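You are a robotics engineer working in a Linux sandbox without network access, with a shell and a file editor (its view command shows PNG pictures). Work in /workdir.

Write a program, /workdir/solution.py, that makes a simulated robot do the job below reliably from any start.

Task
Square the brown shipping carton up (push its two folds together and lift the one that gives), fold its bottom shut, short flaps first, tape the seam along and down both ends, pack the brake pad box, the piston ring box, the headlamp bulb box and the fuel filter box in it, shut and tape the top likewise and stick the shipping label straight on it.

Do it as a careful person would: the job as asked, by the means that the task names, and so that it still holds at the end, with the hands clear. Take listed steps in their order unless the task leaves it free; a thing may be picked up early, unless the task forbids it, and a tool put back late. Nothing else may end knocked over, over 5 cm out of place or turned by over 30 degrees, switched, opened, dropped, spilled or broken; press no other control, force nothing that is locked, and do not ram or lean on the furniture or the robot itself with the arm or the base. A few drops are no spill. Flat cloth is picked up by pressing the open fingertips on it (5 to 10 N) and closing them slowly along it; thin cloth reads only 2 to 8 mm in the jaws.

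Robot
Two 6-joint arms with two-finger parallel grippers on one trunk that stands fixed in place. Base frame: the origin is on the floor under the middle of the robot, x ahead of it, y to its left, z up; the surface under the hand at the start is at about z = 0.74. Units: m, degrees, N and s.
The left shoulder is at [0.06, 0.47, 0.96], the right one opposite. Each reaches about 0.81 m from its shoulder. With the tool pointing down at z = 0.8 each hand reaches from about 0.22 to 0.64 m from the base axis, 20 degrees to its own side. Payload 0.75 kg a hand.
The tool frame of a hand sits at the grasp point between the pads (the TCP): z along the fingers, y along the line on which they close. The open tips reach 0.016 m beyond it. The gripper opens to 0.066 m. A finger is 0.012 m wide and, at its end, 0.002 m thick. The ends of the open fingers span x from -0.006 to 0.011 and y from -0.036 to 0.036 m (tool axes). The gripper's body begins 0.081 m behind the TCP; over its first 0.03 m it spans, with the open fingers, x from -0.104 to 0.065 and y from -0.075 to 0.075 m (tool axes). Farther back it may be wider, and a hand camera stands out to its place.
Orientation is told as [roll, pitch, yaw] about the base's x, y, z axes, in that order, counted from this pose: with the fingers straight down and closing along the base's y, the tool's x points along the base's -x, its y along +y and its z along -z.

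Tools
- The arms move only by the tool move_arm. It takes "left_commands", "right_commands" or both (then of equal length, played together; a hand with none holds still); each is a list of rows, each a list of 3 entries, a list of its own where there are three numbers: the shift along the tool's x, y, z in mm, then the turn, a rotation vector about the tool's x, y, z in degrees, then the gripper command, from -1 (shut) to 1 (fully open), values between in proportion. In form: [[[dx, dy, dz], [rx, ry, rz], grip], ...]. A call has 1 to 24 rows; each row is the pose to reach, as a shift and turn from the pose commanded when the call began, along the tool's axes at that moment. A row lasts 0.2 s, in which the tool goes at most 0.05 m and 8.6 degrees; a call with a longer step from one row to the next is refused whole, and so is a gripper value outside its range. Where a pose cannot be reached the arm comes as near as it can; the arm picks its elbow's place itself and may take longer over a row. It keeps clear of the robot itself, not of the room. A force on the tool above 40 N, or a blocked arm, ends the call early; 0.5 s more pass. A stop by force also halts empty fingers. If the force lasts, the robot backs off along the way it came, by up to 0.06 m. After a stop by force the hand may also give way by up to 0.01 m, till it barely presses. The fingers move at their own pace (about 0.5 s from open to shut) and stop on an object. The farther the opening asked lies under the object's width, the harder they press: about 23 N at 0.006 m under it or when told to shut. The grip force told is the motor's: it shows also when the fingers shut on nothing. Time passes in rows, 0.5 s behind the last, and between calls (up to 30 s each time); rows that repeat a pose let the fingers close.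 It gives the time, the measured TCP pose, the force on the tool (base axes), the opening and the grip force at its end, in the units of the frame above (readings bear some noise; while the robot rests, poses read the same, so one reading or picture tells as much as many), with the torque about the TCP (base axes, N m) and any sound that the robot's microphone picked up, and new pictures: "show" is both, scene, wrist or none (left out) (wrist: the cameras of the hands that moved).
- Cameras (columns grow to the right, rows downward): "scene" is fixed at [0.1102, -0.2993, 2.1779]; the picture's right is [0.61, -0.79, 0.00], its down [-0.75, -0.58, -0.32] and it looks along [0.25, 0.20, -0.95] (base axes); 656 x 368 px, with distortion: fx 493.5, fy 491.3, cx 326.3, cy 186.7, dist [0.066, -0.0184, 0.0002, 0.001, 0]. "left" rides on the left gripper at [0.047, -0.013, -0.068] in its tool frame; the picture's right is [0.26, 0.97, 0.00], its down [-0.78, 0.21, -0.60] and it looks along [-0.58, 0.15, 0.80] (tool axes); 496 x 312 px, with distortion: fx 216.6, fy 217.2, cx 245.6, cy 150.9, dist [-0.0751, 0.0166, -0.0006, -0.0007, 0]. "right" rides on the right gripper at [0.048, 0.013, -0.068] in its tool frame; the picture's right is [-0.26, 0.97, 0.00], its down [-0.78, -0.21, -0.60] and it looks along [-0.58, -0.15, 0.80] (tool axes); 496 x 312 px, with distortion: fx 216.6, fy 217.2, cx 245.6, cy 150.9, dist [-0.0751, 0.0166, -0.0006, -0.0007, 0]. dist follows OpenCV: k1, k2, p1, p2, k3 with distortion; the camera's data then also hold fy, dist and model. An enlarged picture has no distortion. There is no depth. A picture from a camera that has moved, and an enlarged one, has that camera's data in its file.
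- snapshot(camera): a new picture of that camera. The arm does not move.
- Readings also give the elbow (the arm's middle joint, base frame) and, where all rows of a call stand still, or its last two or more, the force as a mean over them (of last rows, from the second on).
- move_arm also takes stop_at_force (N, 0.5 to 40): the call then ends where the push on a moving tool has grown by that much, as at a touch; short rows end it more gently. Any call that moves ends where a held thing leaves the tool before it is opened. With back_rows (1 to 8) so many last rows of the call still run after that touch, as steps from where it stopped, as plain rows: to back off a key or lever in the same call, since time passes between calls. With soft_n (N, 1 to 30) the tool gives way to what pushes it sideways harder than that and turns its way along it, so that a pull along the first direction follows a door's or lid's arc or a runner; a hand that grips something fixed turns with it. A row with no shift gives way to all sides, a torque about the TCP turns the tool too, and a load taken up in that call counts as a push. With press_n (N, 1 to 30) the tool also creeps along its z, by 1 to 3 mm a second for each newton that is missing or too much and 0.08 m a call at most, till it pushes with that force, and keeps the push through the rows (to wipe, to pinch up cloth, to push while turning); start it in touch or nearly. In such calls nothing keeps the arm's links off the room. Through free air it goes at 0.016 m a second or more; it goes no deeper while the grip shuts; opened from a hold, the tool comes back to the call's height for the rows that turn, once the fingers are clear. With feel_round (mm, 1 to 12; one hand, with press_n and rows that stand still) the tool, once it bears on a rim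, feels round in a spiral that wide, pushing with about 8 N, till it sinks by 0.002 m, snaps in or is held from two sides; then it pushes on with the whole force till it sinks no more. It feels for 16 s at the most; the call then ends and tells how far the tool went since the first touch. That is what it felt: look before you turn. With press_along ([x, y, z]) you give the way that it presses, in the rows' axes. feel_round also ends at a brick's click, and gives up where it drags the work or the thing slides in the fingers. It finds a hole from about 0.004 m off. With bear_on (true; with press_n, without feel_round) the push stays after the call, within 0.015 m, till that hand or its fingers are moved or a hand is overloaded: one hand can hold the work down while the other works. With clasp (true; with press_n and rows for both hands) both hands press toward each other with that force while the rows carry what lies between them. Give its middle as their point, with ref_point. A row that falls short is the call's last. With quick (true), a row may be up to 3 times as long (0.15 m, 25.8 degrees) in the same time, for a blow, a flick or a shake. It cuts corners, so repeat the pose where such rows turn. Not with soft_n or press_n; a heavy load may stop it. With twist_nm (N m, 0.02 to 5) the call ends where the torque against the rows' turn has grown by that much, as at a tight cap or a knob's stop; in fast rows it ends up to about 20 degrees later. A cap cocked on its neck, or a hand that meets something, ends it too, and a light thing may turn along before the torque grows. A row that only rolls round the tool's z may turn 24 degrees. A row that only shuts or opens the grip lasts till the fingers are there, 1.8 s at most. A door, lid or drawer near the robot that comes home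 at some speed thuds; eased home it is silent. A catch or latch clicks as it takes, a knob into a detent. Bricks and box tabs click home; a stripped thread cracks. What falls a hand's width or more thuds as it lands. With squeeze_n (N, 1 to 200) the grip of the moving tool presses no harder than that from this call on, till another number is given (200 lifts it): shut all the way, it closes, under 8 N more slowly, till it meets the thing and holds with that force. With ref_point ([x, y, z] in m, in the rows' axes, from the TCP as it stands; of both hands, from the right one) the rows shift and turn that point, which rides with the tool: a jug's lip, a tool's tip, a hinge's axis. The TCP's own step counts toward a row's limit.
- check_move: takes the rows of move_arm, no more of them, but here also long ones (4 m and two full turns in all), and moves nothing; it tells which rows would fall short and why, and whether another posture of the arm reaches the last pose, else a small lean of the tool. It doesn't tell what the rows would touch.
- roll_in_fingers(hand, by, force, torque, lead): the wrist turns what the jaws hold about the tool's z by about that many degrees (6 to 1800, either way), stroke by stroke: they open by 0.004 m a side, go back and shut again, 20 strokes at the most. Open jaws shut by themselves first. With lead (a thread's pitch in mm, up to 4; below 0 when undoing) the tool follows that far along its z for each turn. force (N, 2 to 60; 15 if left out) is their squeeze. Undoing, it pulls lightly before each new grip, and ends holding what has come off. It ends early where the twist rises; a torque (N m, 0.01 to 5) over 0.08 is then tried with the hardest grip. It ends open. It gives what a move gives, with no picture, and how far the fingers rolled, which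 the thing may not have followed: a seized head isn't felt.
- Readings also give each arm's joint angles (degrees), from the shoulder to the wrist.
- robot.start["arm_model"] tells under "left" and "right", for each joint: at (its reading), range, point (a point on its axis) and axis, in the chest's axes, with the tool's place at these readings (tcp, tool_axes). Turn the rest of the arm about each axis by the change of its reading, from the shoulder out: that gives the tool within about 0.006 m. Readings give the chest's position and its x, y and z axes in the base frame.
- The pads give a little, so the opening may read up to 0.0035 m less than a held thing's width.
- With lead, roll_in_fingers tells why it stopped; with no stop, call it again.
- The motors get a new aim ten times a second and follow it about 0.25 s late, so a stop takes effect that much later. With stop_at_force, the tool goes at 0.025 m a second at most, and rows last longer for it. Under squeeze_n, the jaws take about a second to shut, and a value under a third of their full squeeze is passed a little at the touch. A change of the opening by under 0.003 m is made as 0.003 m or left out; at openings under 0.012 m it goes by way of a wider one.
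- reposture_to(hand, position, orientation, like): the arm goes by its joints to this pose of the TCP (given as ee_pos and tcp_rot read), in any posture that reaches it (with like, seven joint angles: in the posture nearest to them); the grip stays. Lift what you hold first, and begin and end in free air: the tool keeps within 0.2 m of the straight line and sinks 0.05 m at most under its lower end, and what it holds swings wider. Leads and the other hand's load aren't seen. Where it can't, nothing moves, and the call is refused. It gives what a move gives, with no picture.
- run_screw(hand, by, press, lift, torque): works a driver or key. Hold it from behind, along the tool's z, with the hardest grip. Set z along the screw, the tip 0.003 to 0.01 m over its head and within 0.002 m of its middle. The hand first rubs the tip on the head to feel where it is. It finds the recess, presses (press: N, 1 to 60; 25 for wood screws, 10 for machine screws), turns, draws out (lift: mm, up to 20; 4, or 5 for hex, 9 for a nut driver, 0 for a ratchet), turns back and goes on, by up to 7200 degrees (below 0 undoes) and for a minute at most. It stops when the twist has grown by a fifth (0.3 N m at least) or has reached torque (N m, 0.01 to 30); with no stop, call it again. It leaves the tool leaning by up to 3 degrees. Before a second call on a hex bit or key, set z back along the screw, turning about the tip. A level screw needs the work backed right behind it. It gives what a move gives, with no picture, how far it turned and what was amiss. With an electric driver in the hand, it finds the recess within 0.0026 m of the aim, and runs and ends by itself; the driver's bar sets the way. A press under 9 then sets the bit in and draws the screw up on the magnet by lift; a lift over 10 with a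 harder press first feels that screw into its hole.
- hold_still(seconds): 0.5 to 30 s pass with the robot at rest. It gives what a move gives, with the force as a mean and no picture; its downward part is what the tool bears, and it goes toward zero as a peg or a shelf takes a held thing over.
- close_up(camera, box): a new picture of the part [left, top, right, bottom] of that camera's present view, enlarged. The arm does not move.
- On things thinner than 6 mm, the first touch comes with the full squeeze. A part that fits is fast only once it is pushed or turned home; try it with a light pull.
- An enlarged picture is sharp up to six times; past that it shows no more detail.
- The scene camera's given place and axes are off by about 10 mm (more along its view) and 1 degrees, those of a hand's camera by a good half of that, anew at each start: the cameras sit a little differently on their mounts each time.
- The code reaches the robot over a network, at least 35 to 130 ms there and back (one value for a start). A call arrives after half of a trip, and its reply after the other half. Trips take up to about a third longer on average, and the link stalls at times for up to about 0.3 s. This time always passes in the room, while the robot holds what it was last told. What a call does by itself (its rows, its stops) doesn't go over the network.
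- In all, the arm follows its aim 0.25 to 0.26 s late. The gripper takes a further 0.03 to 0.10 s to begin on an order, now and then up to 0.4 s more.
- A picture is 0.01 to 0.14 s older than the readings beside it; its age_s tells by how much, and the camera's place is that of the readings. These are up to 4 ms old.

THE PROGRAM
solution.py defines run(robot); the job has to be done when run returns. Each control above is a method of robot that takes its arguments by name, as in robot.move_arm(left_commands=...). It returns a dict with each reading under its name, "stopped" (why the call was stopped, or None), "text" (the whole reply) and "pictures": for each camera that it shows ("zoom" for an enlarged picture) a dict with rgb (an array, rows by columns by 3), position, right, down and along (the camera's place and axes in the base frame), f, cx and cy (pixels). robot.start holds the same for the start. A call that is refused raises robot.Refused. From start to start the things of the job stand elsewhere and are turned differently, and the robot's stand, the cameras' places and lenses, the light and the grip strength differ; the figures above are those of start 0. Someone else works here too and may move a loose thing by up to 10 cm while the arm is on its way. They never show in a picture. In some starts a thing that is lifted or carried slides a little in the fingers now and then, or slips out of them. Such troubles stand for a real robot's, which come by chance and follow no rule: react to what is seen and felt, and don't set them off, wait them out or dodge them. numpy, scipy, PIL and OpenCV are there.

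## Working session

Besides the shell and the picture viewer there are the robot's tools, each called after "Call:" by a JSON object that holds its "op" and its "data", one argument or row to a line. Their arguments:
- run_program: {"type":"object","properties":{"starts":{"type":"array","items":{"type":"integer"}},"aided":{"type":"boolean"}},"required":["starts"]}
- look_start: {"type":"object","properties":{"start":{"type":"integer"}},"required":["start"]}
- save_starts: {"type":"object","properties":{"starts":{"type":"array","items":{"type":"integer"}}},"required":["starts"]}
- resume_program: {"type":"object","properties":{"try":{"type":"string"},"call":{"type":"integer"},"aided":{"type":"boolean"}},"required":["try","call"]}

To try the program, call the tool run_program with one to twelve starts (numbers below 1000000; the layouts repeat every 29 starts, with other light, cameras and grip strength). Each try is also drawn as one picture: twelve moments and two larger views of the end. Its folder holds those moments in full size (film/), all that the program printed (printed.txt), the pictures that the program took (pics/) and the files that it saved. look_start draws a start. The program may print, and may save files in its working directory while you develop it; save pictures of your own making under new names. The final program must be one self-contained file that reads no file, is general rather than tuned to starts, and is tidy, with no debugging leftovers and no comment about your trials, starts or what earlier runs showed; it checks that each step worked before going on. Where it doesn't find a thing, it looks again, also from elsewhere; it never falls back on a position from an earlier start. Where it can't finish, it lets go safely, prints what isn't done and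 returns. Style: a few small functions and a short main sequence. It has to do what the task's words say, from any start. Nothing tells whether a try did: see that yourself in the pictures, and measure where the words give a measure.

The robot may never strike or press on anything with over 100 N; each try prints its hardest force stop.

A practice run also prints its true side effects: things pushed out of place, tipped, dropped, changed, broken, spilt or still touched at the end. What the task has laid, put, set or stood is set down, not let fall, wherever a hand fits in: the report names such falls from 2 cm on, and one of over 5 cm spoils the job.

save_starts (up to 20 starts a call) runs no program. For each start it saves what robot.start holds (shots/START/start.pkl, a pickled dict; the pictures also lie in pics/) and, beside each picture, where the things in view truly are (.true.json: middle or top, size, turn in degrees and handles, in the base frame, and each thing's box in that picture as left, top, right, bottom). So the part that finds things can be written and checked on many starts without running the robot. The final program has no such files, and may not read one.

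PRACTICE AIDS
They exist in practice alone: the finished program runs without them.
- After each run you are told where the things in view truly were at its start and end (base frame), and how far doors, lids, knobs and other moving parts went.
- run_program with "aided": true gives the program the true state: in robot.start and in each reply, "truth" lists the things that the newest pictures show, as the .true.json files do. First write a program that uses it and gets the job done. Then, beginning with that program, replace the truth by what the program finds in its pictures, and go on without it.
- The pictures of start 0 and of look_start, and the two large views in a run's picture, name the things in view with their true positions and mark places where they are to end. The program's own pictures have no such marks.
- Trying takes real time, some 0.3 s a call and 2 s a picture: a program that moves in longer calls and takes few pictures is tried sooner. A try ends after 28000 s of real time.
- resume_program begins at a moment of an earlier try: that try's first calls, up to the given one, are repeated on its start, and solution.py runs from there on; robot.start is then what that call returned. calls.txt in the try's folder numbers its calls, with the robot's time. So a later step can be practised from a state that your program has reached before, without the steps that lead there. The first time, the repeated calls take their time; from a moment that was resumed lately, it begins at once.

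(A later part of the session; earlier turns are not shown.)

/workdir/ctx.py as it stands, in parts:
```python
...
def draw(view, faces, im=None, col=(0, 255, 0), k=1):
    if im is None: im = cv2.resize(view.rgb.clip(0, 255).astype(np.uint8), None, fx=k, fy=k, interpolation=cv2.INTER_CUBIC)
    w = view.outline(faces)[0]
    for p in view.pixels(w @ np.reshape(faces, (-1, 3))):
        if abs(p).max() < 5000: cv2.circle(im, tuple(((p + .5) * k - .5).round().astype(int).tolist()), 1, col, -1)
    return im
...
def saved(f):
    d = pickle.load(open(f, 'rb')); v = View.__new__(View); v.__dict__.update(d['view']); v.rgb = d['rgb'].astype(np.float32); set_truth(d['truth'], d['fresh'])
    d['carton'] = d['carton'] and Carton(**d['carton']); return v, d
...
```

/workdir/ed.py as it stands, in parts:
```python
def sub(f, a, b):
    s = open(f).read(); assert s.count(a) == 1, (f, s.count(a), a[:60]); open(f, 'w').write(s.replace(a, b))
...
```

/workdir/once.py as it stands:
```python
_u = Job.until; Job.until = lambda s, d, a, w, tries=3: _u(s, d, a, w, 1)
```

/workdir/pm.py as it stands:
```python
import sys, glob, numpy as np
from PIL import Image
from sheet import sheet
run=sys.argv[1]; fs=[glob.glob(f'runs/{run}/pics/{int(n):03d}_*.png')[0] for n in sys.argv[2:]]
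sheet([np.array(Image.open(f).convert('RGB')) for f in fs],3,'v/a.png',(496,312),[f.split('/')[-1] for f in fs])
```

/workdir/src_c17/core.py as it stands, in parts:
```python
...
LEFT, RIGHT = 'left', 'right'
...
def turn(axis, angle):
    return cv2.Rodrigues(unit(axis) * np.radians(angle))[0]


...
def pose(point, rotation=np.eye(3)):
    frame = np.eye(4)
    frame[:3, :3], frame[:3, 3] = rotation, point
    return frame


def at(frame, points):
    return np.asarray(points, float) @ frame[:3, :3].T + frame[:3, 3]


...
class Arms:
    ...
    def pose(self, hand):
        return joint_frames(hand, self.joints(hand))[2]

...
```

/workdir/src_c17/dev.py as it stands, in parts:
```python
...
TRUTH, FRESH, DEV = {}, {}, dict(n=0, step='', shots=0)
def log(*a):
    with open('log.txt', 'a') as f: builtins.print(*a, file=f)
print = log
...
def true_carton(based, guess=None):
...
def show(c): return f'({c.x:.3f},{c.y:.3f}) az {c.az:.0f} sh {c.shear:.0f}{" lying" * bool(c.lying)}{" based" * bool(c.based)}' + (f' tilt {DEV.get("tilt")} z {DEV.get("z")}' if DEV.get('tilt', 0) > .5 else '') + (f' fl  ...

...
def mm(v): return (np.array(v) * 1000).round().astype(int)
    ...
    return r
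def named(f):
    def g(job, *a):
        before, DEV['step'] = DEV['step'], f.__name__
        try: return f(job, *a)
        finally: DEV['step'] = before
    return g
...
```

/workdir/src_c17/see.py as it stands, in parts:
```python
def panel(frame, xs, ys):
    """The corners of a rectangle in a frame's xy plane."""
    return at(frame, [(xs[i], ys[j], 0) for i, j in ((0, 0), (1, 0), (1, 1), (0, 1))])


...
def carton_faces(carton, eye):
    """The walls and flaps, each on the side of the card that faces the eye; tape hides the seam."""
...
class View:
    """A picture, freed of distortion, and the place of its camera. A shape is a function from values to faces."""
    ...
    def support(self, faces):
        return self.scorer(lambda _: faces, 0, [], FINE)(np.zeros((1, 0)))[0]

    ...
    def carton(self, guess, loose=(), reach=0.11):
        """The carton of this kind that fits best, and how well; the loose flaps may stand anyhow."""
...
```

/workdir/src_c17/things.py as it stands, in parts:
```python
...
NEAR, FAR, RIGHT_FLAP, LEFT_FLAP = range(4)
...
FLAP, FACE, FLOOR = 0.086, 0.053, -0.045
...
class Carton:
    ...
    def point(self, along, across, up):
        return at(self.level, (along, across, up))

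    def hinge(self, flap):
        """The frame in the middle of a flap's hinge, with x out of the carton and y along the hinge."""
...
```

```bash
cd /workdir && python3 pm.py 177_start296 262 280 281 294 319 324 && cat src/see.py
```

```text
def panel(frame, xs, ys):
    """The corners of a rectangle in a frame's xy plane."""
    return at(frame, [(xs[i], ys[j], 0) for i, j in ((0, 0), (1, 0), (1, 1), (0, 1))])


def sheet(size, frame=np.eye(4)):
    return panel(frame, size[0] * vec(-0.5, 0.5), size[1] * vec(-0.5, 0.5))


def block(size):
    return [sheet(np.roll(size, -k - 1), pose(side * size[k] / 2 * axis, np.roll(np.eye(3), -k - 1, 1)))
            for k, axis in enumerate((X, Y, Z)) for side in (-1, 1)]


def circle(centre, radius):
    """Slivers along a level circle."""
    return [panel(pose(centre, turn(Z, az)), (radius, radius + 1e-4), radius * vec(-0.2, 0.2)) for az in np.arange(0, 360, 22.5)]


def carton_faces(carton, eye):
    """The walls and flaps, each on the side of the card that faces the eye; tape hides the seam."""
    sealed = carton.taped and carton.shut
    faces = [sheet(size, carton.frame @ pose(FACE * Z)) for size in ((0.236, 0.178), (0.24, 0.048)) if sealed]
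    for flap in (FAR, RIGHT_FLAP) if carton.shear == FLAT else range(4):
        (half, depth), angle = (0.085, 0.094) if flap in (NEAR, FAR) else (0.12, 0.102), carton.flaps[flap]
        wall = carton.hinge(flap) @ pose(0 * Z, turn(Y, -90))
        parts = [(wall, (-depth, 0), half)] + [(wall, (-depth - FLAP, -depth), half - 0.003)] * (not carton.based)
        parts += [(wall @ pose(0 * Z, turn(Y, -angle)), (-0.002 * (angle > 70), FLAP), half - 0.003)] * (not sealed)
        for frame, xs, width in parts:
            faces.append(panel(backed(frame, 0.002 * np.sign(frame[:3, 2] @ (frame[:3, 3] - eye))), xs, (-width, width)))
    return faces


def gun_faces():
    roll = [face for up, radius in ((0.025, 0.054), (0.025, 0.037), (-0.024, 0.054)) for face in circle(vec(-0.104, 0.061, up), radius)]
    plate = [(x, y, -0.029) for x, y in ((-0.178, 0.017), (0, -0.003), (-0.073, 0.074), (-0.178, 0.074))]
    return [*block(vec(0.125, 0.02, 0.032)) + vec(-0.229, 0.035, 0), *roll, plate]


# ---------------------------------------------------------------- seeing

SCENE = 'scene'
DIRECTIONS, BLURS = 12, (1, 2.5, 6, 15)
FINE, MEDIUM, COARSE = range(3)
USUAL_ERRORS = np.concatenate([(0.004, 0.004, 0.008, 0.5, 0.5, 0.5)] * 2 + [(0.01, 0.01, 0.015, 1, 1, 1)]  # of the cameras' mounts,
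                              + [(1.3, 0.8, 0.8, 2.5, 1.5, 2.5)] * 2 + [(0.03, 0.03, 3)])  # the joints and the carton's place
HUES = {BRAKE: (8, 16, 0.25), RING: (140, 30, 0.25), BULB: (81, 13, 0.58), FILTER: (-130, 35, 0.1)}  # middle, half width, least depth


def place_of(frame):
    return vec(*frame[:2, 3], azimuth(frame[:3, 0]))


def second(pair):
    return pair[1]


def camera_frame(picture):
    return pose(picture['position'], np.column_stack([picture[axis] for axis in ('right', 'down', 'along')]))


def in_sight(eye, points, faces):
    """Which points no face hides."""
    origins, sides, rays = faces[:, 0] - eye, faces[:, (1, 3)] - faces[:, :1], points - eye
    normals = np.cross(sides[:, 0], sides[:, 1])
    shares = (origins * normals).sum(1) / (rays @ normals.T + 1e-15)
    hidden = (1 - shares) * norm(rays, axis=1, keepdims=True) > 0.0035
    for side in sides.swapaxes(0, 1):
        hidden &= np.abs((shares * (rays @ side.T) - (origins * side).sum(1)) / (side ** 2).sum(1) - 0.5) < 0.5
    return ~hidden.any(1)


class View:
    """A picture, freed of distortion, and the place of its camera. A shape is a function from values to faces."""

    def __init__(self, picture, frame):
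        self.focal, self.centre = vec(picture['f'], picture.get('fy', picture['f'])), vec(picture['cx'], picture['cy'])
        lens = np.vstack([np.c_[np.diag(self.focal), self.centre], Z])
        self.rgb = cv2.undistort(picture['rgb'], lens, picture.get('dist', np.zeros(5))).astype(np.float32)
        self.frame, self.covered = frame, np.zeros(self.rgb.shape[:2], np.uint8)

    @property
    def eye(self):
        return self.frame[:3, 3]

    def pixels(self, points):
        local = at(inv(self.frame), points)
        return local[..., :2] / np.maximum(local[..., 2:], 0.01) * self.focal + self.centre

    def on_level(self, pixel, height):
        """Where the ray through a pixel meets a level plane."""
        ray = self.frame[:3, :3] @ np.append((pixel - self.centre) / self.focal, 1)
        return self.eye + ray * (height - self.eye[2]) / ray[2]

    @staticmethod
    def sample(image, pixels):
        return cv2.remap(image, np.float32(pixels).reshape(1, -1, 2), None, cv2.INTER_NEAREST)[0]

    @cached_property
    def colour(self):
        """Brightness, red against green and green against blue, as logarithms so that shade changes only the first."""
        red, green, blue = cv2.split(np.log(cv2.GaussianBlur(self.rgb, (0, 0), 0.8) + 12))
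        return cv2.merge([green, red - green, green - blue])

    @cached_property
    def edges(self):
        """For each blur and direction, how much more edge there is at a pixel than around it: a step, a crease or a row of flutes."""
        def slope(image, x, y):
            return cv2.filter2D(image, -1, (x * np.outer((1, 2, 1), (-1, 0, 1)) + y * np.outer((-1, 0, 1), (1, 2, 1))) / 8)

        colour, spots = self.colour * np.float32((1, 2, 2)), np.dstack(np.meshgrid(*[np.arange(-8.0, 9)] * 2))
        maps = np.zeros((3, DIRECTIONS, *np.add(self.covered.shape, 2)), np.float16)
        for k, (x, y, _) in enumerate(heading(np.arange(0, 180, 180 / DIRECTIONS))):
            line, ripple = np.exp(-(spots @ (x, y)) ** 2 - (spots ** 2).sum(2) / 32), slope(colour[..., 0], y, -x)
            step, mean, size = (cv2.filter2D(image, -1, line / line.sum()) for image in (slope(colour, x, y), ripple, np.abs(ripple)))
            edge = np.hypot(norm(step, axis=2), 2 * slope(step[..., 0], x, y)) + 1.5 * (size - np.abs(mean))
            edge /= cv2.GaussianBlur(edge, (0, 0), 3) + 2 * np.median(edge)
            blurred = [cv2.GaussianBlur(edge, (0, 0), blur) for blur in BLURS]
            maps[:, k, 1:-1, 1:-1] = [(1 - self.covered) * (fine - coarse - least)
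                                      for fine, coarse, least in zip(blurred, blurred[1:], (0.04, 0.02, 0))]
        return maps

    def outline(self, faces):
        """Points every few pixels on the edges in sight, as mixtures of the corners, with their directions and weights."""
        corners = np.reshape(faces, (-1, 3))
        first = np.arange(len(corners))
        last = first + np.where(first % 4 == 3, -3, 1)
        ways = self.pixels(corners[last]) - self.pixels(corners[first])
        counts = np.minimum(norm(ways, axis=1) / 6, 50).round().astype(int)
        edges = np.repeat(first, counts)
        shares = ((np.arange(len(edges)) - (counts.cumsum() - counts)[edges] + 0.5) / counts[edges])[:, None]
        mix = np.eye(len(corners))[edges] * (1 - shares) + np.eye(len(corners))[last[edges]] * shares
        directions = np.round((azimuth(ways.T) + 90) * DIRECTIONS / 180).astype(int)[edges] % DIRECTIONS
        seen = in_sight(self.eye, mix @ corners, np.array(faces))
        pixels = self.pixels(mix[seen] @ corners)
        return mix[seen], directions[seen], 1 / KDTree(pixels).query_ball_point(pixels, 4.5, return_length=True)

    def scorer(self, shape, values, units, level):
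        """A function that tells how well the shape's edges show after steps from these values, taken as linear in them."""
        mix, directions, weights = self.outline(shape(values))
        here, *moved = (self.pixels(mix @ np.reshape(shape(values + step / 10), (-1, 3))) for step in (0, *units))
        slopes, (_, height, width) = np.reshape([10 * (pixels - here) for pixels in moved], (len(units), here.size)), self.edges[level].shape

        def score(steps):
            pixels = np.clip(here + (steps @ slopes).reshape(len(steps), -1, 2) + 1.5, 0, (width - 1, height - 1)).astype(int)
            return self.edges[level].take((directions * height + pixels[..., 1]) * width + pixels[..., 0]) @ weights

        return score

    def support(self, faces):
        return self.scorer(lambda _: faces, 0, [], FINE)(np.zeros((1, 0)))[0]

    def improve(self, shape, values, spread, level, cost=lambda values: 0, count=200):
        """A random search that narrows in on better values."""
        score, random = self.scorer(shape, values, np.diag(spread), level), np.random.default_rng(0)
        best, cloud = 0 * spread, np.eye(len(spread))
        for _ in range(5):
            steps = np.vstack([best, best + random.normal(size=(count, len(cloud))) @ cloud])
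            elite = steps[np.argsort(cost(values + steps * spread) - score(steps))[:count // 10]]
            best, cloud = elite[0], (elite - elite.mean(0)) / np.sqrt(len(elite) / 1.5)
        return values + best * spread

    def refine(self, shape, values, spread, **options):
        for level, share in ((MEDIUM, 1), (MEDIUM, 0.5), (FINE, 0.3), (FINE, 0.15)):
            values = self.improve(shape, values, share * vec(*spread), level, **options)
        return values

    def search(self, shape, guesses, reach, spread, cost=lambda values: 0):
        """The best values within reach of any of these guesses, which begin with x and y."""
        step, units = 5 * norm(self.eye - (*guesses[0][:2], TABLE)) / self.focal[0], np.eye(len(spread))[:2]
        grid, found = np.array(list(product(*(np.arange(-size, size, step) for size in reach)))), []
        for values in guesses:
            scores = self.scorer(shape, values, units * step, COARSE)(grid / step)
            for _ in range(3):
                found.append((scores.max(), values + grid[scores.argmax()] @ units))
                scores[norm(grid - grid[scores.argmax()], axis=1) < 3 * step] = -np.inf
        starts = [guesses[0]] + [values for _, values in sorted(found, key=lambda entry: -entry[0])[:6]]
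        fits = [self.refine(shape, values, spread, cost=cost) for values in starts]
        return max(fits, key=lambda values: self.support(shape(values)) - cost(values))

    def find(self, model, height, guess, reach, turns, doubt=0.004):
        """The frame of a thing that lies level at this height, and the picture's support for it; the camera's height is in some doubt."""
        def frame(values):
            point = vec(*values[:2], height)
            return pose(point + values[3] * (self.eye - point) / (self.eye[2] - height), turn(Z, values[2]))

        guesses = [vec(*guess, 0) + (0, 0, az, 0) for az in turns]
        best = frame(self.search(lambda values: at(frame(values), model), guesses, reach, (0.008, 0.008, 4, doubt),
                                 lambda values: 0.5 * (values[..., 3] / doubt) ** 2))
        return pose((*best[:2, 3], height), best[:3, :3]), self.support(at(best, model))

    def flat_carton(self):
        flat = Carton(0, 0, 0, FLAT, True)
        model = at(inv(flat.level), carton_faces(flat, Z))
        frame, support = self.find(model, flat.level[2, 3], vec(0.43, 0, 95), (0.14, 0.22), range(-21, 22, 7), 0.02)
        return Carton(*place_of(frame), FLAT, True), support

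    def carton(self, guess, loose=(), reach=0.11):
        """The carton of this kind that fits best, and how well; the loose flaps may stand anyhow."""
        def state(values):
            return replace(guess, x=values[0], y=values[1], az=values[2], shear=values[3], flaps=tuple(values[4:]))

        def shape(values):
            return carton_faces(state(values), self.eye)

        def cost(values):
            return np.abs(values - first) @ vec(20, 20, 0.05, 0.03, *(0.04 if flap in loose else 0.25 for flap in range(4)))

        def merit(values):
            return self.support(shape(values)) - cost(values)

        first, steps = vec(guess.x, guess.y, guess.az, guess.shear, *guess.flaps), np.eye(8)
        spread = vec(0.006, 0.006, 3, *[5 * (guess.shear != FLAT and not guess.shut)] * 5)
        skews = (0,) if guess.based or guess.shut or guess.shear == FLAT else (0, -12, 12)
        guesses = [first + az * steps[2] + skew * steps[3] for az in (0, -7, 7, -14, 14, -21, 21) for skew in skews]
        best = self.search(shape, guesses, (reach, reach), spread, cost)
        for flap in () if guess.shut else loose:
            best = max([best] + [best + (angle - best[4 + flap]) * steps[4 + flap] for angle in range(-48, 106, 3)], key=merit)
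        best = self.refine(shape, best, spread / 2, cost=cost)
        return state(best), merit(best)

    def patches(self, mask, height):
        """The place and length of each patch in a mask, taken to lie at this height."""
        mask = cv2.morphologyEx(mask * (1 - self.covered), cv2.MORPH_OPEN, np.ones((3, 3)))
        for contour in cv2.findContours(mask, cv2.RETR_EXTERNAL, cv2.CHAIN_APPROX_SIMPLE)[0]:
            middle, size, az = cv2.minAreaRect(np.float32([self.on_level(pixel, height)[:2] for pixel in contour[:, 0]]))
            yield vec(*middle, az + 90 * (size[1] > size[0])), max(size)

    def box(self, name, floor):
        """The frame of a box that stands at this level, and how well its edges and its colour show."""
        def merit(frame, support):
            top = at(frame, size * list(product(np.linspace(-0.4, 0.4, 7), np.linspace(-0.4, 0.4, 7), [0.5])))
            return support * norm(frame[:3, 3] - self.eye) / 0.23 * min(1, 2.5 * self.sample(mask, self.pixels(top)).mean())

        (hue, width, least), size, tint = HUES[name], GOODS[name], self.colour[..., 1] + 1j * self.colour[..., 2]
        mask = np.uint8((np.abs(wrapped(np.angle(tint, deg=True) - hue)) < width) & (np.abs(tint) > least))
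        fits = [self.find(block(size), floor + size[2] / 2, guess, (0.025, 0.025), (0, -12, 12, 90))
                for guess, length in self.patches(mask, floor + size[2]) if 0.3 < length / size[0] < 2]
        return max(((frame, merit(frame, support)) for frame, support in fits), key=second, default=(None, 0))

    def gun(self, guess, reach):
        return self.find(gun_faces(), GUN_LEVEL, guess, reach, (0, -10, 10, -20, 20))

    def label(self, height, guess, reach):
        """The label's frame and how well it shows, by its edges and by being the brightest thing round."""
        frame, support = self.find([sheet(LABEL)], height, guess, reach, (0, -8, 8))
        rims = vec(*LABEL, 0) * [[(along, across, 0) for along in np.linspace(0, 0.4, 5)] for across in (-0.44, 0.44)]
        inner, outer = min(self.tint(at(frame, rim))[0] for rim in rims), self.tint(at(frame, np.vstack(rims) * (1, 1.3, 0)))[0]
        return frame, support * (inner > outer + 0.25)

    def tint(self, points):
        return np.median(self.sample(self.colour, self.pixels(points)), axis=0)

    def contrast(self, spot):
        """How far the colour of the seam stands out from the card to either side, at a frame on the seam with z out of the card."""
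        patch = at(spot, list(product(np.linspace(-0.005, 0.005, 4), np.linspace(-0.006, 0.006, 5), [0])))
        return min(norm((self.tint(patch + 0.01 * side) - self.tint(patch + 0.04 * side)) * (0.3, 1, 1)) for side in (spot[:3, 1], -spot[:3, 1]))

    def sighting(self, carton):
        """The flat carton's frame as this picture has it, free in all six ways."""
        def frame(values):
            return shifted(nudge(vec(0, 0, *values[2:])) @ pose(0 * Z, turn(Z, carton.az)), vec(*values[:2], carton.level[2, 3]))

        model = at(inv(carton.level), carton_faces(carton, self.eye))
        return frame(self.search(lambda values: at(frame(values), model), [vec(carton.x, carton.y, 0, 0, 0, az) for az in (0, -5, 5)],
                                 (0.06, 0.06), (0.005, 0.005, 0.008, 2.5, 2.5, 2)))

    def snapped(self, carton, frame):
        """Points on the edges of a carton in this frame, the nearest spots on edges of the picture, and the normals there."""
        model = at(inv(carton.level), carton_faces(carton, self.eye))
        mix, directions, _ = self.outline(at(frame, model))
        points, normals = mix @ model.reshape(-1, 3), heading(directions * 180 / DIRECTIONS)[:, :2]
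        spots = self.pixels(at(frame, points))[:, None] + np.linspace(-4, 4, 33)[:, None] * normals[:, None]
        places = [directions[:, None] + 0 * spots[..., 0], spots[..., 1] + 1, spots[..., 0] + 1]
        strength = map_coordinates(np.float32(self.edges[FINE]), places, order=1)
        clear = strength.max(1) > 0.1
        return points[clear], spots[clear, strength[clear].argmax(1)], normals[clear]


class Sight:
    """The three cameras and where they truly sit: the scene camera in the room, the others on the hands."""

    def __init__(self, robot, arms):
        self.robot, self.arms, self.whole = robot, arms, robot.start['pictures'][SCENE]
        self.mounts = {hand: inv(arms.pose(hand)) @ camera_frame(robot.start['pictures'][hand]) for hand in SIDE}
        self.mounts[SCENE] = camera_frame(self.whole)

    def hidden(self, points, centres, radii):
        """Which points these balls hide from the scene camera."""
        eye = self.mounts[SCENE][:3, 3]
        rays = (points - eye) / norm(points - eye, axis=1, keepdims=True)
        return (norm(np.cross(rays[:, None], centres - eye), axis=-1) < radii + 0.025).any(1)

    def scene(self, middle, radius):
        """An enlarged view of what lies round a point, with the arms masked."""
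        view = View(self.whole, self.mounts[SCENE])
        centre, half = view.pixels(middle), radius * view.focal[0] / norm(middle - view.eye) * vec(1, 0.75)
        box = np.clip([centre - half, centre + half], 0, view.covered.shape[::-1]).astype(int).ravel().tolist()
        view = View(self.robot.close_up(camera=SCENE, box=box)['pictures']['zoom'], self.mounts[SCENE])
        for centres, radii in (arm_balls(hand, self.arms.joints(hand)) for hand in SIDE):
            for pixel, size in zip(view.pixels(centres), radii * view.focal[0] / norm(centres - view.eye, axis=1)):
                cv2.circle(view.covered, pixel.astype(int).tolist(), int(size), 1, -1)
        return view

    def wrist(self, hand):
        """A view from a hand's camera, with the dark fingers masked."""
        self.arms.wait(0.4)
        view = View(self.robot.snapshot(camera=hand)['pictures'][hand], self.arms.pose(hand) @ self.mounts[hand])
        dark = np.uint8(view.rgb.max(2) < 0.33 * np.percentile(view.rgb.max(2), 95))
        dark[:len(dark) // 4] = 0
        view.covered = cv2.dilate(cv2.morphologyEx(dark, cv2.MORPH_OPEN, np.ones((7, 7))), np.ones((9, 9)))
        return view

    def calibrate(self, carton, shots, touches):
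        """Finds the mounts and joint offsets under which all shots and touches agree on the flat carton.

        A shot is a camera, the joint angles of its arm and a view; a touch is the joint angles with the fingertips on the carton.
        """
        def meaning(values):
            *mounts, left, right, (x, y, az) = np.split(values * USUAL_ERRORS, range(6, 31, 6))
            return ({camera: self.mounts[camera] @ nudge(error) for camera, error in zip((LEFT, RIGHT, SCENE), mounts)},
                    {LEFT: left, RIGHT: right}, replace(carton, x=carton.x + x, y=carton.y + y, az=carton.az + az))

        def misses(values):
            (mounts, offsets, placed), found = meaning(values), []
            for (camera, joints, view), (points, spots, normals) in zip(shots, edges):
                view.frame = mounts[camera] if camera == SCENE else joint_frames(camera, joints + offsets[camera])[2] @ mounts[camera]
                found.append(((view.pixels(at(placed.level, points)) - spots) * normals).sum(1))
            return np.concatenate(found)

        def residuals(values):
            pixels, offsets = misses(values), meaning(values)[1]
            gaps = [tip_height(joint_frames(hand, touches[hand] + offsets[hand])[2]) - FLAT_TOP for hand in SIDE]
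            return np.r_[values, pixels / (1 + pixels ** 2) ** 0.25 / 3, np.divide(gaps, 0.0006)]

        values, frames = 0 * USUAL_ERRORS, []
        for *_, view in shots:
            frames.append(view.sighting(carton))
            view.edges = view.edges[:MEDIUM].copy()  # only the fine ones are needed from here on
        for _ in range(3):
            edges = [view.snapped(carton, frame) for (*_, view), frame in zip(shots, frames)]
            values = least_squares(residuals, values).x
            frames = [meaning(values)[2].level] * len(shots)
        if np.median(np.abs(misses(values))) > 1.1:
            raise Trouble('the views of the carton do not agree')
        self.mounts, offsets, carton = meaning(values)
        self.arms.offsets = {hand: self.arms.offsets[hand] + offsets[hand] for hand in SIDE}
        return carton
```

View /workdir/v/a.png

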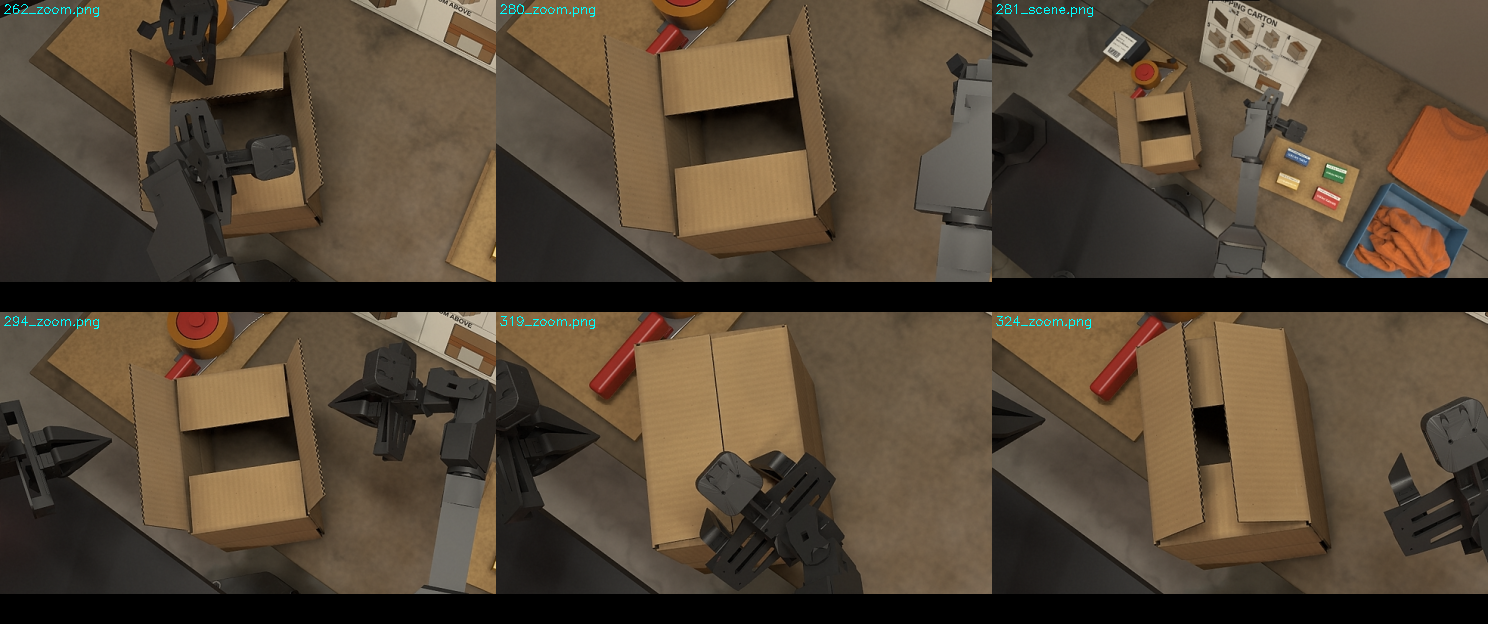

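```bash
cd /workdir && cat src/things.py | sed -n 1,80p && python3 - <<'E'
from ed import *
sub(D,"def named(f):","""_vc = View.carton
def vc(s, guess, loose=(), reach=0.11):
    r = _vc(s, guess, loose, reach)
    if DEV['step'] == 'shut_and_hold' and reach == 0.01:
        DEV['sh'] = DEV.get('sh', []) + [round(r[1])]
        if len(DEV['sh']) == 2: job = DEV['job']; log('   shut merits', DEV.pop('sh'), 'height', mm(job.arms.pose(RIGHT)[2, 3] - job.carton.point(0, 0, FACE)[2]), 'F', job.arms.reading['right_ft_force'][2])
    return r
View.carton = vc
def named(f):""")
E
./b.py -r 177:296:5 -x once.py -s
```

```text
# ---------------------------------------------------------------- the things

NEAR, FAR, RIGHT_FLAP, LEFT_FLAP = range(4)
SHORT_FLAPS, LONG_FLAPS = {LEFT: FAR, RIGHT: NEAR}, {LEFT: LEFT_FLAP, RIGHT: RIGHT_FLAP}
FLAP, FACE, FLOOR = 0.086, 0.053, -0.045
SPRUNG = (90, 90, 53, 53)  # where the flaps come to rest once they have been shut
FLAT = 2  # the angle between the walls of the carton as it comes
FLAT_TOP = TABLE + 0.011  # its height under a fingertip in the middle of either half
BOARD, SPARES_BOARD = TABLE + 0.009, vec(0.34, 0.21)
BRAKE, RING, BULB, FILTER = 'brake pad box', 'piston ring box', 'headlamp bulb box', 'fuel filter box'
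GOODS = {BRAKE: vec(0.085, 0.052, 0.03), RING: vec(0.075, 0.055, 0.022),
         BULB: vec(0.078, 0.04, 0.04), FILTER: vec(0.088, 0.038, 0.038)}
LABEL, FEEDER, GUN_LEVEL = vec(0.114, 0.076), TABLE + 0.084, TABLE + 0.038
# The gun's frame lies in its roller, with x from the handle to the roller and z up when it lies on its side.
GUN_HANDLE = vec(-0.234, 0.035, 0)
GUN_GRIP = pose(vec(-0.184, 0.035, -0.018), lean(0, 10, 180))
GUN_HELD = pose(vec(-0.188, 0.035, -0.014), lean(0, 45.5, 180))  # lifted, it swings until the handle rests on the hand


@dataclass(frozen=True)
class Carton:
    """The carton, with the end that is worked on up or, when it lies, toward the robot."""
    x: float
    y: float
    az: float
    shear: float = 90
    lying: bool = False
    based: bool = False  # whether the other end is shut
    flaps: tuple = (0, 0, 0, 0)
    taped: bool = False

    @property
    def level(self):
        """The frame in its middle with x along the seam and z up."""
        height = 0.004 + 0.085 * np.sin(np.radians(self.shear)) if self.lying else FACE if self.based else 0.137
        return pose(vec(self.x, self.y, TABLE + height), turn(Z, self.az))

    @property
    def frame(self):
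        """The frame in its middle with x along the seam and z toward the end that is worked on."""
        return self.level @ pose(0 * Z, turn(X, -90 * self.lying))

    @property
    def shut(self):
        return min(self.flaps[2:]) > 78

    @property
    def half_length(self):
        return 0.124 + 0.085 * abs(np.cos(np.radians(self.shear)))

    def point(self, along, across, up):
        return at(self.level, (along, across, up))

    def hinge(self, flap):
        """The frame in the middle of a flap's hinge, with x out of the carton and y along the hinge."""
        side = 1 if flap in (FAR, LEFT_FLAP) else -1
        if flap in (NEAR, FAR):
            middle, out = vec(0.12 * side, 0, 0.047), self.shear - 90 * side
        else:
            middle, out = 0.085 * side * heading(self.shear) + 0.051 * Z, 90 * side
        return self.frame @ pose(middle + 0.002 * heading(out), turn(Z, out))

    def on_flap(self, flap, angle, radius, off=0.0):
        """A point this far from a flap's hinge and `off` its outer face, were it folded by this angle."""
        return at(self.hinge(flap), turn(Y, -angle) @ vec(off, 0, radius))

    def bounds(self):
        skew, spread = np.radians(self.shear), FLAP * np.sin(np.radians(max(0, -min(self.flaps))))
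        top = FACE + (0 if min(self.flaps) > 85 else FLAP)
        bottom = FACE + (0 if self.based else FLAP)
        return (backed(self.frame, (bottom - top) / 2),
                vec(self.half_length, 0.004 + 0.085 * np.sin(skew) + spread, (top + bottom) / 2))
resume 177_start296 call 248
```

Call:
{"op": "resume_program", "data": {
  "try": "177_start296",
  "call": 248,
  "aided": true
}}

```text
start 296: the program ran to its end; ended at 705 s after 106 calls; force stops 0; side effects: none; picture: runs/178_start296/film.png
truly, at the start (base frame, m): brake pad box middle [0.515, -0.564, 0.764], turned 98.0 degrees; brown shipping carton inside top [0.43, 0.02, 0.828], turned -83.0 degrees; piston ring box middle [0.613, -0.544, 0.76], turned 105.0 degrees; headlamp bulb box middle [0.485, -0.417, 0.769], turned 103.0 degrees; fuel filter box middle [0.583, -0.397, 0.768], turned 100.0 degrees; shipping label middle [0.551, 0.421, 0.824], turned -91.0 degrees; brown shipping carton left bottom flap middle [0.381, 0.049, 0.749], turned to 0.0 degrees (shut 90.0, open 0.0); brown shipping carton front bottom flap middle [0.381, 0.013, 0.742], turned to 0.0 degrees (shut 90.0, open 0.0); brown shipping carton left wall middle [0.47, 0.06, 0.749], turned to 2.0 degrees (shut 90.0, open 0.0); brown shipping carton back bottom flap middle [0.403, -0.155, 0.752], turned to 0.0 degrees (shut 90.0, open 0.0); brown shipping carton back wall middle [0.496, -0.143, 0.752], turned to 178.0 degrees (shut 90.0, open 0.0); brown shipping carton left top flap middle [0.559, 0.072, 0.749], turned to 0.0 degrees (shut 90.0, open 0.0); brown shipping carton front top flap middle [0.568, 0.038, 0.742], turned to 0.0 degrees (shut 90.0, open 0.0); red tape gun middle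 [0.487, 0.275, 0.778], turned -1.0 degrees; brown shipping carton back top flap middle [0.589, -0.131, 0.752], turned to 0.0 degrees (shut 90.0, open 0.0); spares board middle [0.547, -0.471, 0.75], turned 12.0 degrees
truly, at the end (base frame, m): brown shipping carton middle [0.314, 0.094, 0.876], turned -135.0 degrees; brake pad box middle [0.515, -0.564, 0.764], turned 98.0 degrees; brown shipping carton inside top [0.376, 0.032, 0.921], turned -135.0 degrees; piston ring box middle [0.613, -0.544, 0.76], turned 105.0 degrees; headlamp bulb box middle [0.485, -0.417, 0.769], turned 103.0 degrees; fuel filter box middle [0.583, -0.397, 0.768], turned 100.0 degrees; shipping label middle [0.551, 0.421, 0.824], turned -91.0 degrees; brown shipping carton back bottom flap middle [0.408, -0.009, 0.953], turned to 53.4 degrees (shut 90.0, open 0.0); brown shipping carton right bottom flap middle [0.319, -0.027, 0.923], turned to 90.1 degrees (shut 90.0, open 0.0); brown shipping carton front bottom flap middle [0.339, 0.069, 0.953], turned to 53.4 degrees (shut 90.0, open 0.0); brown shipping carton right wall middle [0.287, -0.056, 0.876], turned to 87.7 degrees (shut 90.0, open 0.0); brown shipping carton back wall middle [0.433, -0.034, 0.876], turned to 92.3 degrees (shut 90.0, open 0.0); brown shipping carton left bottom flap middle [0.428, 0.087, 0.923], turned to 90.7 degrees (shut 90.0, open 0.0); brown shipping carton left wall middle [0.46, 0.116, 0.876], turned to 87.7 degrees (shut 90.0, open 0.0); brown shipping carton right top flap middle [0.287, -0.056, 0.787], turned to 0.0 degrees (shut 90.0, open 0.0); brown shipping carton front top flap middle [0.315, 0.093, 0.783], turned to 0.9 degrees (shut 90.0, open 0.0)
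truly, parts that move: brown shipping carton left bottom flap turns from 90 (shut) to 0 (open) degrees: 0 at the start, 0 to 152.4 on the way, 90.7 at the end; brown shipping carton front bottom flap turns from 90 (shut) to 0 (open) degrees: 0 at the start, -43.9 to 90.3 on the way, 53.4 at the end; brown shipping carton left wall turns from 90 (shut) to 0 (open) degrees: 2 at the start, 2 to 135 on the way, 87.7 at the end; brown shipping carton back bottom flap turns from 90 (shut) to 0 (open) degrees: 0 at the start, -43.4 to 90.3 on the way, 53.4 at the end; brown shipping carton back wall turns from 90 (shut) to 0 (open) degrees: 178 at the start, 45 to 178 on the way, 92.3 at the end; brown shipping carton left top flap turns from 90 (shut) to 0 (open) degrees: 0 at the start, 0 to 0.1 on the way, 0.1 at the end; brown shipping carton front top flap turns from 90 (shut) to 0 (open) degrees: 0 at the start, -0.9 to 2.5 on the way, 0.9 at the end; brown shipping carton back top flap turns from 90 (shut) to 0 (open) degrees: 0 at the start, -1.4 to 2.5 on the way, 0.8 at the end
```

```bash
cd /workdir; cat runs/178_start296/log.txt | cut -c1-200; ls runs/178_start296/*.pkl
```

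```text
== 5 shut_and_tape 252 t=528
  254 (0.370,0.030) az 45 sh 88 fl [ 91  94 -23 -23] m 67 
   shut merits [18, 31] height 7 F 17.5
Trouble in trying to hold the long flaps shut: a long flap is not down
  294 (0.371,0.031) az 45 sh 88 fl [91 93 54 56] m 62 
   shut merits [19, 32] height 7 F 17.4
Trouble in trying to hold the long flaps shut: a long flap is not down
   shut merits [17, 32] height 7 F 17.2
Trouble in trying to hold the long flaps shut: a long flap is not down
Trouble in trying to shut and tape the carton: could not hold the long flaps shut
FAILED could not shut and tape the carton
== end call 354 t 704.7
runs/178_start296/0253_shut_and_tape_scene.pkl
runs/178_start296/0255_shut_and_hold_scene.pkl
runs/178_start296/0265_shut_and_hold_scene.pkl
runs/178_start296/0289_shut_and_hold_scene.pkl
runs/178_start296/0293_shut_and_hold_scene.pkl
runs/178_start296/0302_shut_and_hold_scene.pkl
runs/178_start296/0320_shut_and_hold_scene.pkl
runs/178_start296/0324_shut_and_hold_scene.pkl
runs/178_start296/0333_shut_and_hold_scene.pkl
runs/178_start296/0350_shut_and_hold_scene.pkl
runs/178_start296/state.pkl
```

```bash
cd /workdir && cat > t25.py <<'E'
exec(open('ctx.py').read())
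ims=[]
for f in ('0289','0320'):
    v,d=saved(glob.glob(f'runs/178_start296/{f}*')[0]); c=d['carton']; print(show(c), show(true_carton(False)))
    for reach in (0.01,0.03):
      for left in (90,53):
        k,m=v.carton(replace(c,flaps=(90,90,90,left)),reach=reach); print(reach,left,show(k),round(m))
        if reach==.01: ims.append(draw(v,carton_faces(k,v.eye)))
    ims.append(draw(v,carton_faces(replace(c,flaps=(90,)*4),v.eye)))
montage(ims,3,'v/a.png',(496,372),['']*len(ims))
E
python3 t25.py
```

```text
(0.370,0.030) az 45 sh 88 (0.370,0.032) az 45 sh 88
0.01 90 (0.370,0.033) az 46 sh 88 18
0.01 53 (0.368,0.031) az 45 sh 87 fl [90 90 88 53] 31
0.03 90 (0.370,0.033) az 46 sh 88 18
0.03 53 (0.368,0.031) az 45 sh 87 fl [90 91 88 53] 31
(0.371,0.031) az 45 sh 88 (0.371,0.032) az 45 sh 88
0.01 90 (0.369,0.030) az 45 sh 88 19
0.01 53 (0.369,0.031) az 45 sh 87 fl [90 90 88 52] 32
0.03 90 (0.369,0.030) az 45 sh 88 19
0.03 53 (0.369,0.031) az 45 sh 87 fl [90 90 88 52] 32
```

View /workdir/v/a.png

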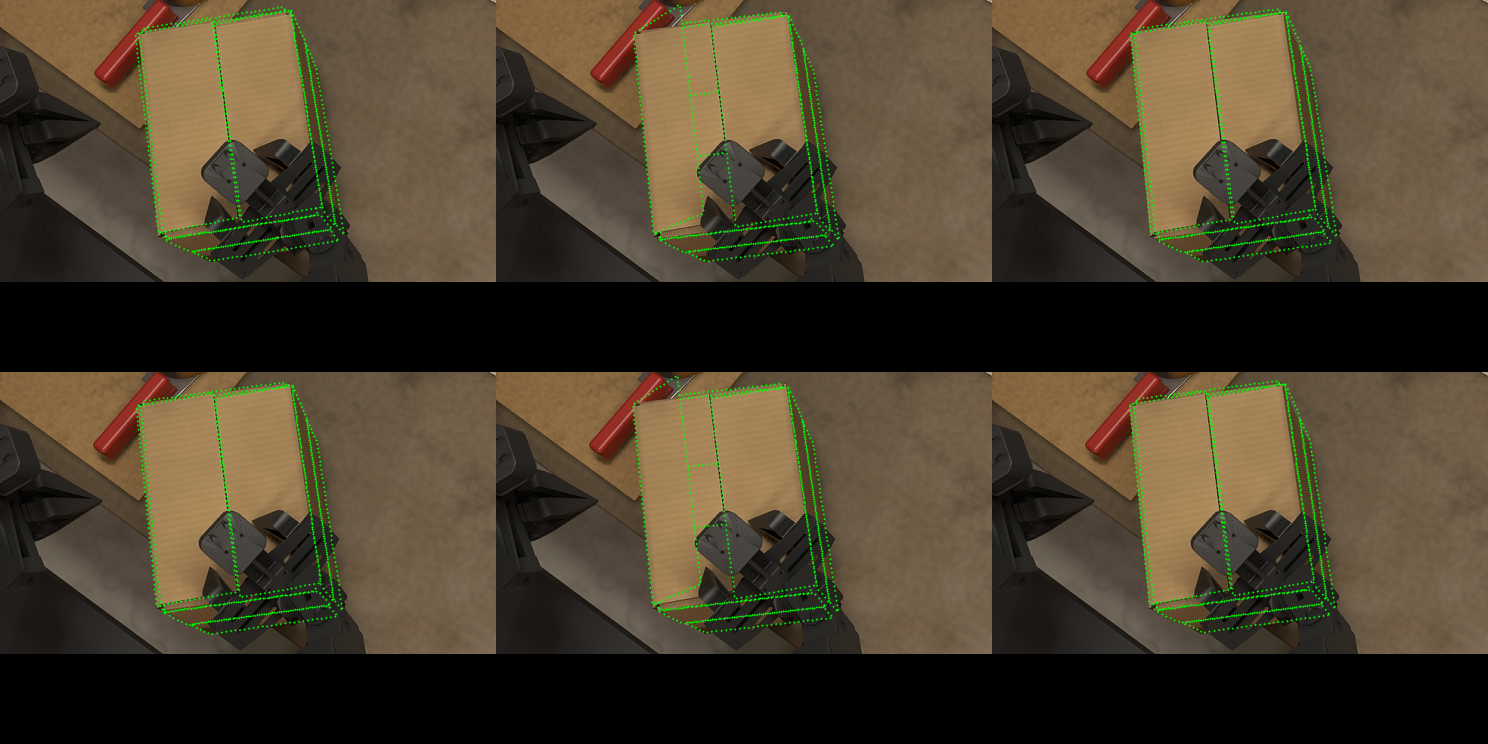

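```bash
cd /workdir && ls runs/*/*shut_and_hold_scene.pkl | wc -l && cat > t26.py <<'E'
exec(open('ctx.py').read())
def rim(c,angle):
    return [panel(c.hinge(LEFT_FLAP) @ pose(0*Z, turn(Y,-90-angle)), (FLAP-1e-4, FLAP), (-0.117,0.117))]
res=[]
for f in sorted(glob.glob('runs/*/*shut_and_hold_scene.pkl'))[-150:]:
    try: v,d=saved(f)
    except Exception as e: continue
    c=d['carton']
    if not TRUTH: continue
    t=true_carton(c.based); 
    if t.flaps[3]<30: continue
    s=[v.support(rim(c,a)) for a in range(45,66,2)]
    print(f[5:30], 'true',np.round(t.flaps[2:]), 'est',np.round(c.flaps[2:]), round(max(s),1), 45+2*int(np.argmax(s)), 'hand', mm(at(inv(c.frame),d['hands'][RIGHT][:3,3])))
E
python3 t26.py
```

```text
229
139_start34/0711_shut_and true [90. 90.] est [90. 90.] 8.5 49 hand [-287  -39  321]
139_start34/0720_shut_and true [90. 90.] est [49. 51.] 7.8 49 hand [ -2 -60 164]
139_start34/0741_shut_and true [90. 90.] est [90 90] 11.5 47 hand [-67   4  59]
139_start34/1143_shut_and true [90. 90.] est [90 90] -1.4 49 hand [-68   6  59]
139_start34/1269_shut_and true [90. 90.] est [90. 90.] 12.6 49 hand [-266  -36  347]
139_start34/1278_shut_and true [90. 90.] est [49. 50.] 9.6 49 hand [  4 -58 169]
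139_start34/1296_shut_and true [90. 90.] est [90 90] 10.6 49 hand [-65   1  59]
139_start34/1377_shut_and true [90. 90.] est [90. 90.] 12.2 49 hand [-266  -36  345]
139_start34/1385_shut_and true [90. 90.] est [50. 50.] 9.2 49 hand [  4 -60 169]
139_start34/1403_shut_and true [90. 90.] est [90 90] 10.5 49 hand [-64   2  59]
139_start42/0209_shut_and true [90. 90.] est [90 90] -0.7 65 hand [-70   5  58]
139_start42/0339_shut_and true [90. 90.] est [90. 90.] 11.7 53 hand [-176 -272  159]
139_start42/0348_shut_and true [90. 90.] est [46. 54.] 9.0 53 hand [ -4 -65 172]
139_start42/0369_shut_and true [90. 90.] est [90 90] 9.8 51 hand [-66   2  58]
139_start42/0459_shut_and true [90. 90.] est [90. 90.] 12.8 53 hand [-175 -272  159]
139_start42/0468_shut_and true [90. 90.] est [46. 53.] 8.2 51 hand [ -4 -62 170]
139_start42/0487_shut_and true [90. 90.] est [90 90] 11.4 51 hand [-67   1  58]
147_start44/0345_shut_and true [90. 90.] est [90 90] -1.4 53 hand [-67   2  59]
148_start25/0213_shut_and true [90. 90.] est [90 90] 2.6 65 hand [-69   7  57]
151_start34/0285_shut_and true [90. 90.] est [90 90] -1.0 61 hand [-69   8  58]
151_start34/0798_shut_and true [90. 90.] est [90 90] -1.3 65 hand [-65   8  58]
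151_start56/0372_shut_and true [90. 90.] est [90 90] 4.3 65 hand [-68   7  59]
151_start58/0275_shut_and true [90. 90.] est [90 90] -1.5 59 hand [-67   6  59]
151_start58/0783_shut_and true [90. 90.] est [90 90] -1.2 65 hand [-64   8  59]
151_start58/0839_shut_and true [53. 53.] est [90. 90.] 8.2 53 hand [  40 -149  379]
151_start58/0849_shut_and true [53. 53.] est [55. 55.] 7.5 53 hand [  2 -56 167]
151_start58/0868_shut_and true [90. 90.] est [90 90] -1.5 51 hand [-64   8  60]
151_start59/0267_shut_and true [90. 90.] est [90 90] -1.3 59 hand [-68   6  59]
151_start59/0858_shut_and true [90. 90.] est [90 90] -1.2 63 hand [-69   4  59]
151_start68/0274_shut_and true [90. 90.] est [90 90] -1.4 51 hand [-69   4  58]
151_start68/0779_shut_and true [90. 90.] est [90 90] -1.5 49 hand [-69   3  59]
151_start71/0263_shut_and true [90. 90.] est [90 90] 1.8 51 hand [-70   4  58]
151_start73/0280_shut_and true [90. 90.] est [90 90] -1.1 63 hand [-69   4  57]
151_start73/0284_shut_and true [53. 53.] est [90 90] 4.0 59 hand [ -87 -195  207]
151_start73/0293_shut_and true [53. 53.] est [55. 55.] 5.8 53 hand [ -4 -55 168]
151_start73/0312_shut_and true [90. 90.] est [90 90] -1.1 55 hand [-70   2  58]
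151_start73/0843_shut_and true [90. 90.] est [90 90] -0.9 61 hand [-68   2  58]
151_start80/0289_shut_and true [90. 90.] est [90 90] 5.1 65 hand [-67   4  59]
151_start80/0781_shut_and true [90. 90.] est [90 90] -1.4 51 hand [-68   6  59]
151_start86/0324_shut_and true [90. 90.] est [90 90] -1.5 49 hand [-68   9  61]
153_start118/0268_shut_an true [90. 90.] est [90 90] -1.1 61 hand [-67   7  58]
153_start118/0960_shut_an true [90. 90.] est [90 90] -0.6 45 hand [-69   5  59]
153_start124/0281_shut_an true [90. 90.] est [90 90] 2.8 65 hand [-69  10  58]
153_start124/0792_shut_an true [90. 90.] est [90 90] -1.3 49 hand [-68   8  58]
154_start120/0279_shut_an true [90. 90.] est [90 90] 6.3 65 hand [-68   5  56]
154_start120/0799_shut_an true [90. 90.] est [90 90] 1.1 65 hand [-70   7  56]
154_start122/0276_shut_an true [90. 90.] est [90 90] -0.8 47 hand [-67  -1  59]
154_start122/0792_shut_an true [90. 90.] est [90 90] -1.1 63 hand [-68   6  59]
154_start123/0273_shut_an true [90. 90.] est [90 90] -0.5 45 hand [-69   4  58]
154_start123/0788_shut_an true [90. 90.] est [90 90] -0.4 45 hand [-69   6  58]
154_start125/0282_shut_an true [90. 90.] est [90 90] -1.1 45 hand [-67   6  59]
154_start125/0810_shut_an true [90. 90.] est [90 90] -1.0 55 hand [-68   5  58]
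154_start128/0289_shut_an true [90. 90.] est [90 90] 0.1 49 hand [-66   6  62]
154_start128/0826_shut_an true [90. 90.] est [90 90] -0.1 45 hand [-66   4  62]
154_start130/0292_shut_an true [90. 90.] est [90 90] -1.6 55 hand [-69   4  57]
154_start130/0798_shut_an true [90. 90.] est [90 90] -1.2 53 hand [-67   5  57]
154_start132/0400_shut_an true [90. 90.] est [90 90] 8.4 65 hand [-65   6  57]
154_start132/0913_shut_an true [90. 90.] est [90 90] -1.3 55 hand [-70   7  58]
154_start133/0273_shut_an true [90. 90.] est [90 90] -1.5 51 hand [-68   6  59]
154_start143/0270_shut_an true [90. 90.] est [90 90] 6.0 61 hand [-68   7  60]
154_start143/0785_shut_an true [90. 90.] est [90 90] 1.9 65 hand [-64   9  60]
178_start296/0289_shut_an true [90. 90.] est [90 90] -1.3 59 hand [-67   1  60]
178_start296/0293_shut_an true [53. 53.] est [90 90] 6.8 55 hand [-104 -230  213]
178_start296/0302_shut_an true [53. 53.] est [54. 56.] 6.4 55 hand [ -4 -56 168]
178_start296/0320_shut_an true [90. 90.] est [90 90] -1.2 59 hand [-66   1  60]
178_start296/0324_shut_an true [53. 53.] est [90 90] 7.4 55 hand [-103 -231  216]
178_start296/0333_shut_an true [53. 53.] est [54. 56.] 6.6 55 hand [ -4 -56 169]
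178_start296/0350_shut_an true [90. 90.] est [90 90] -1.1 49 hand [-66   1  60]
```

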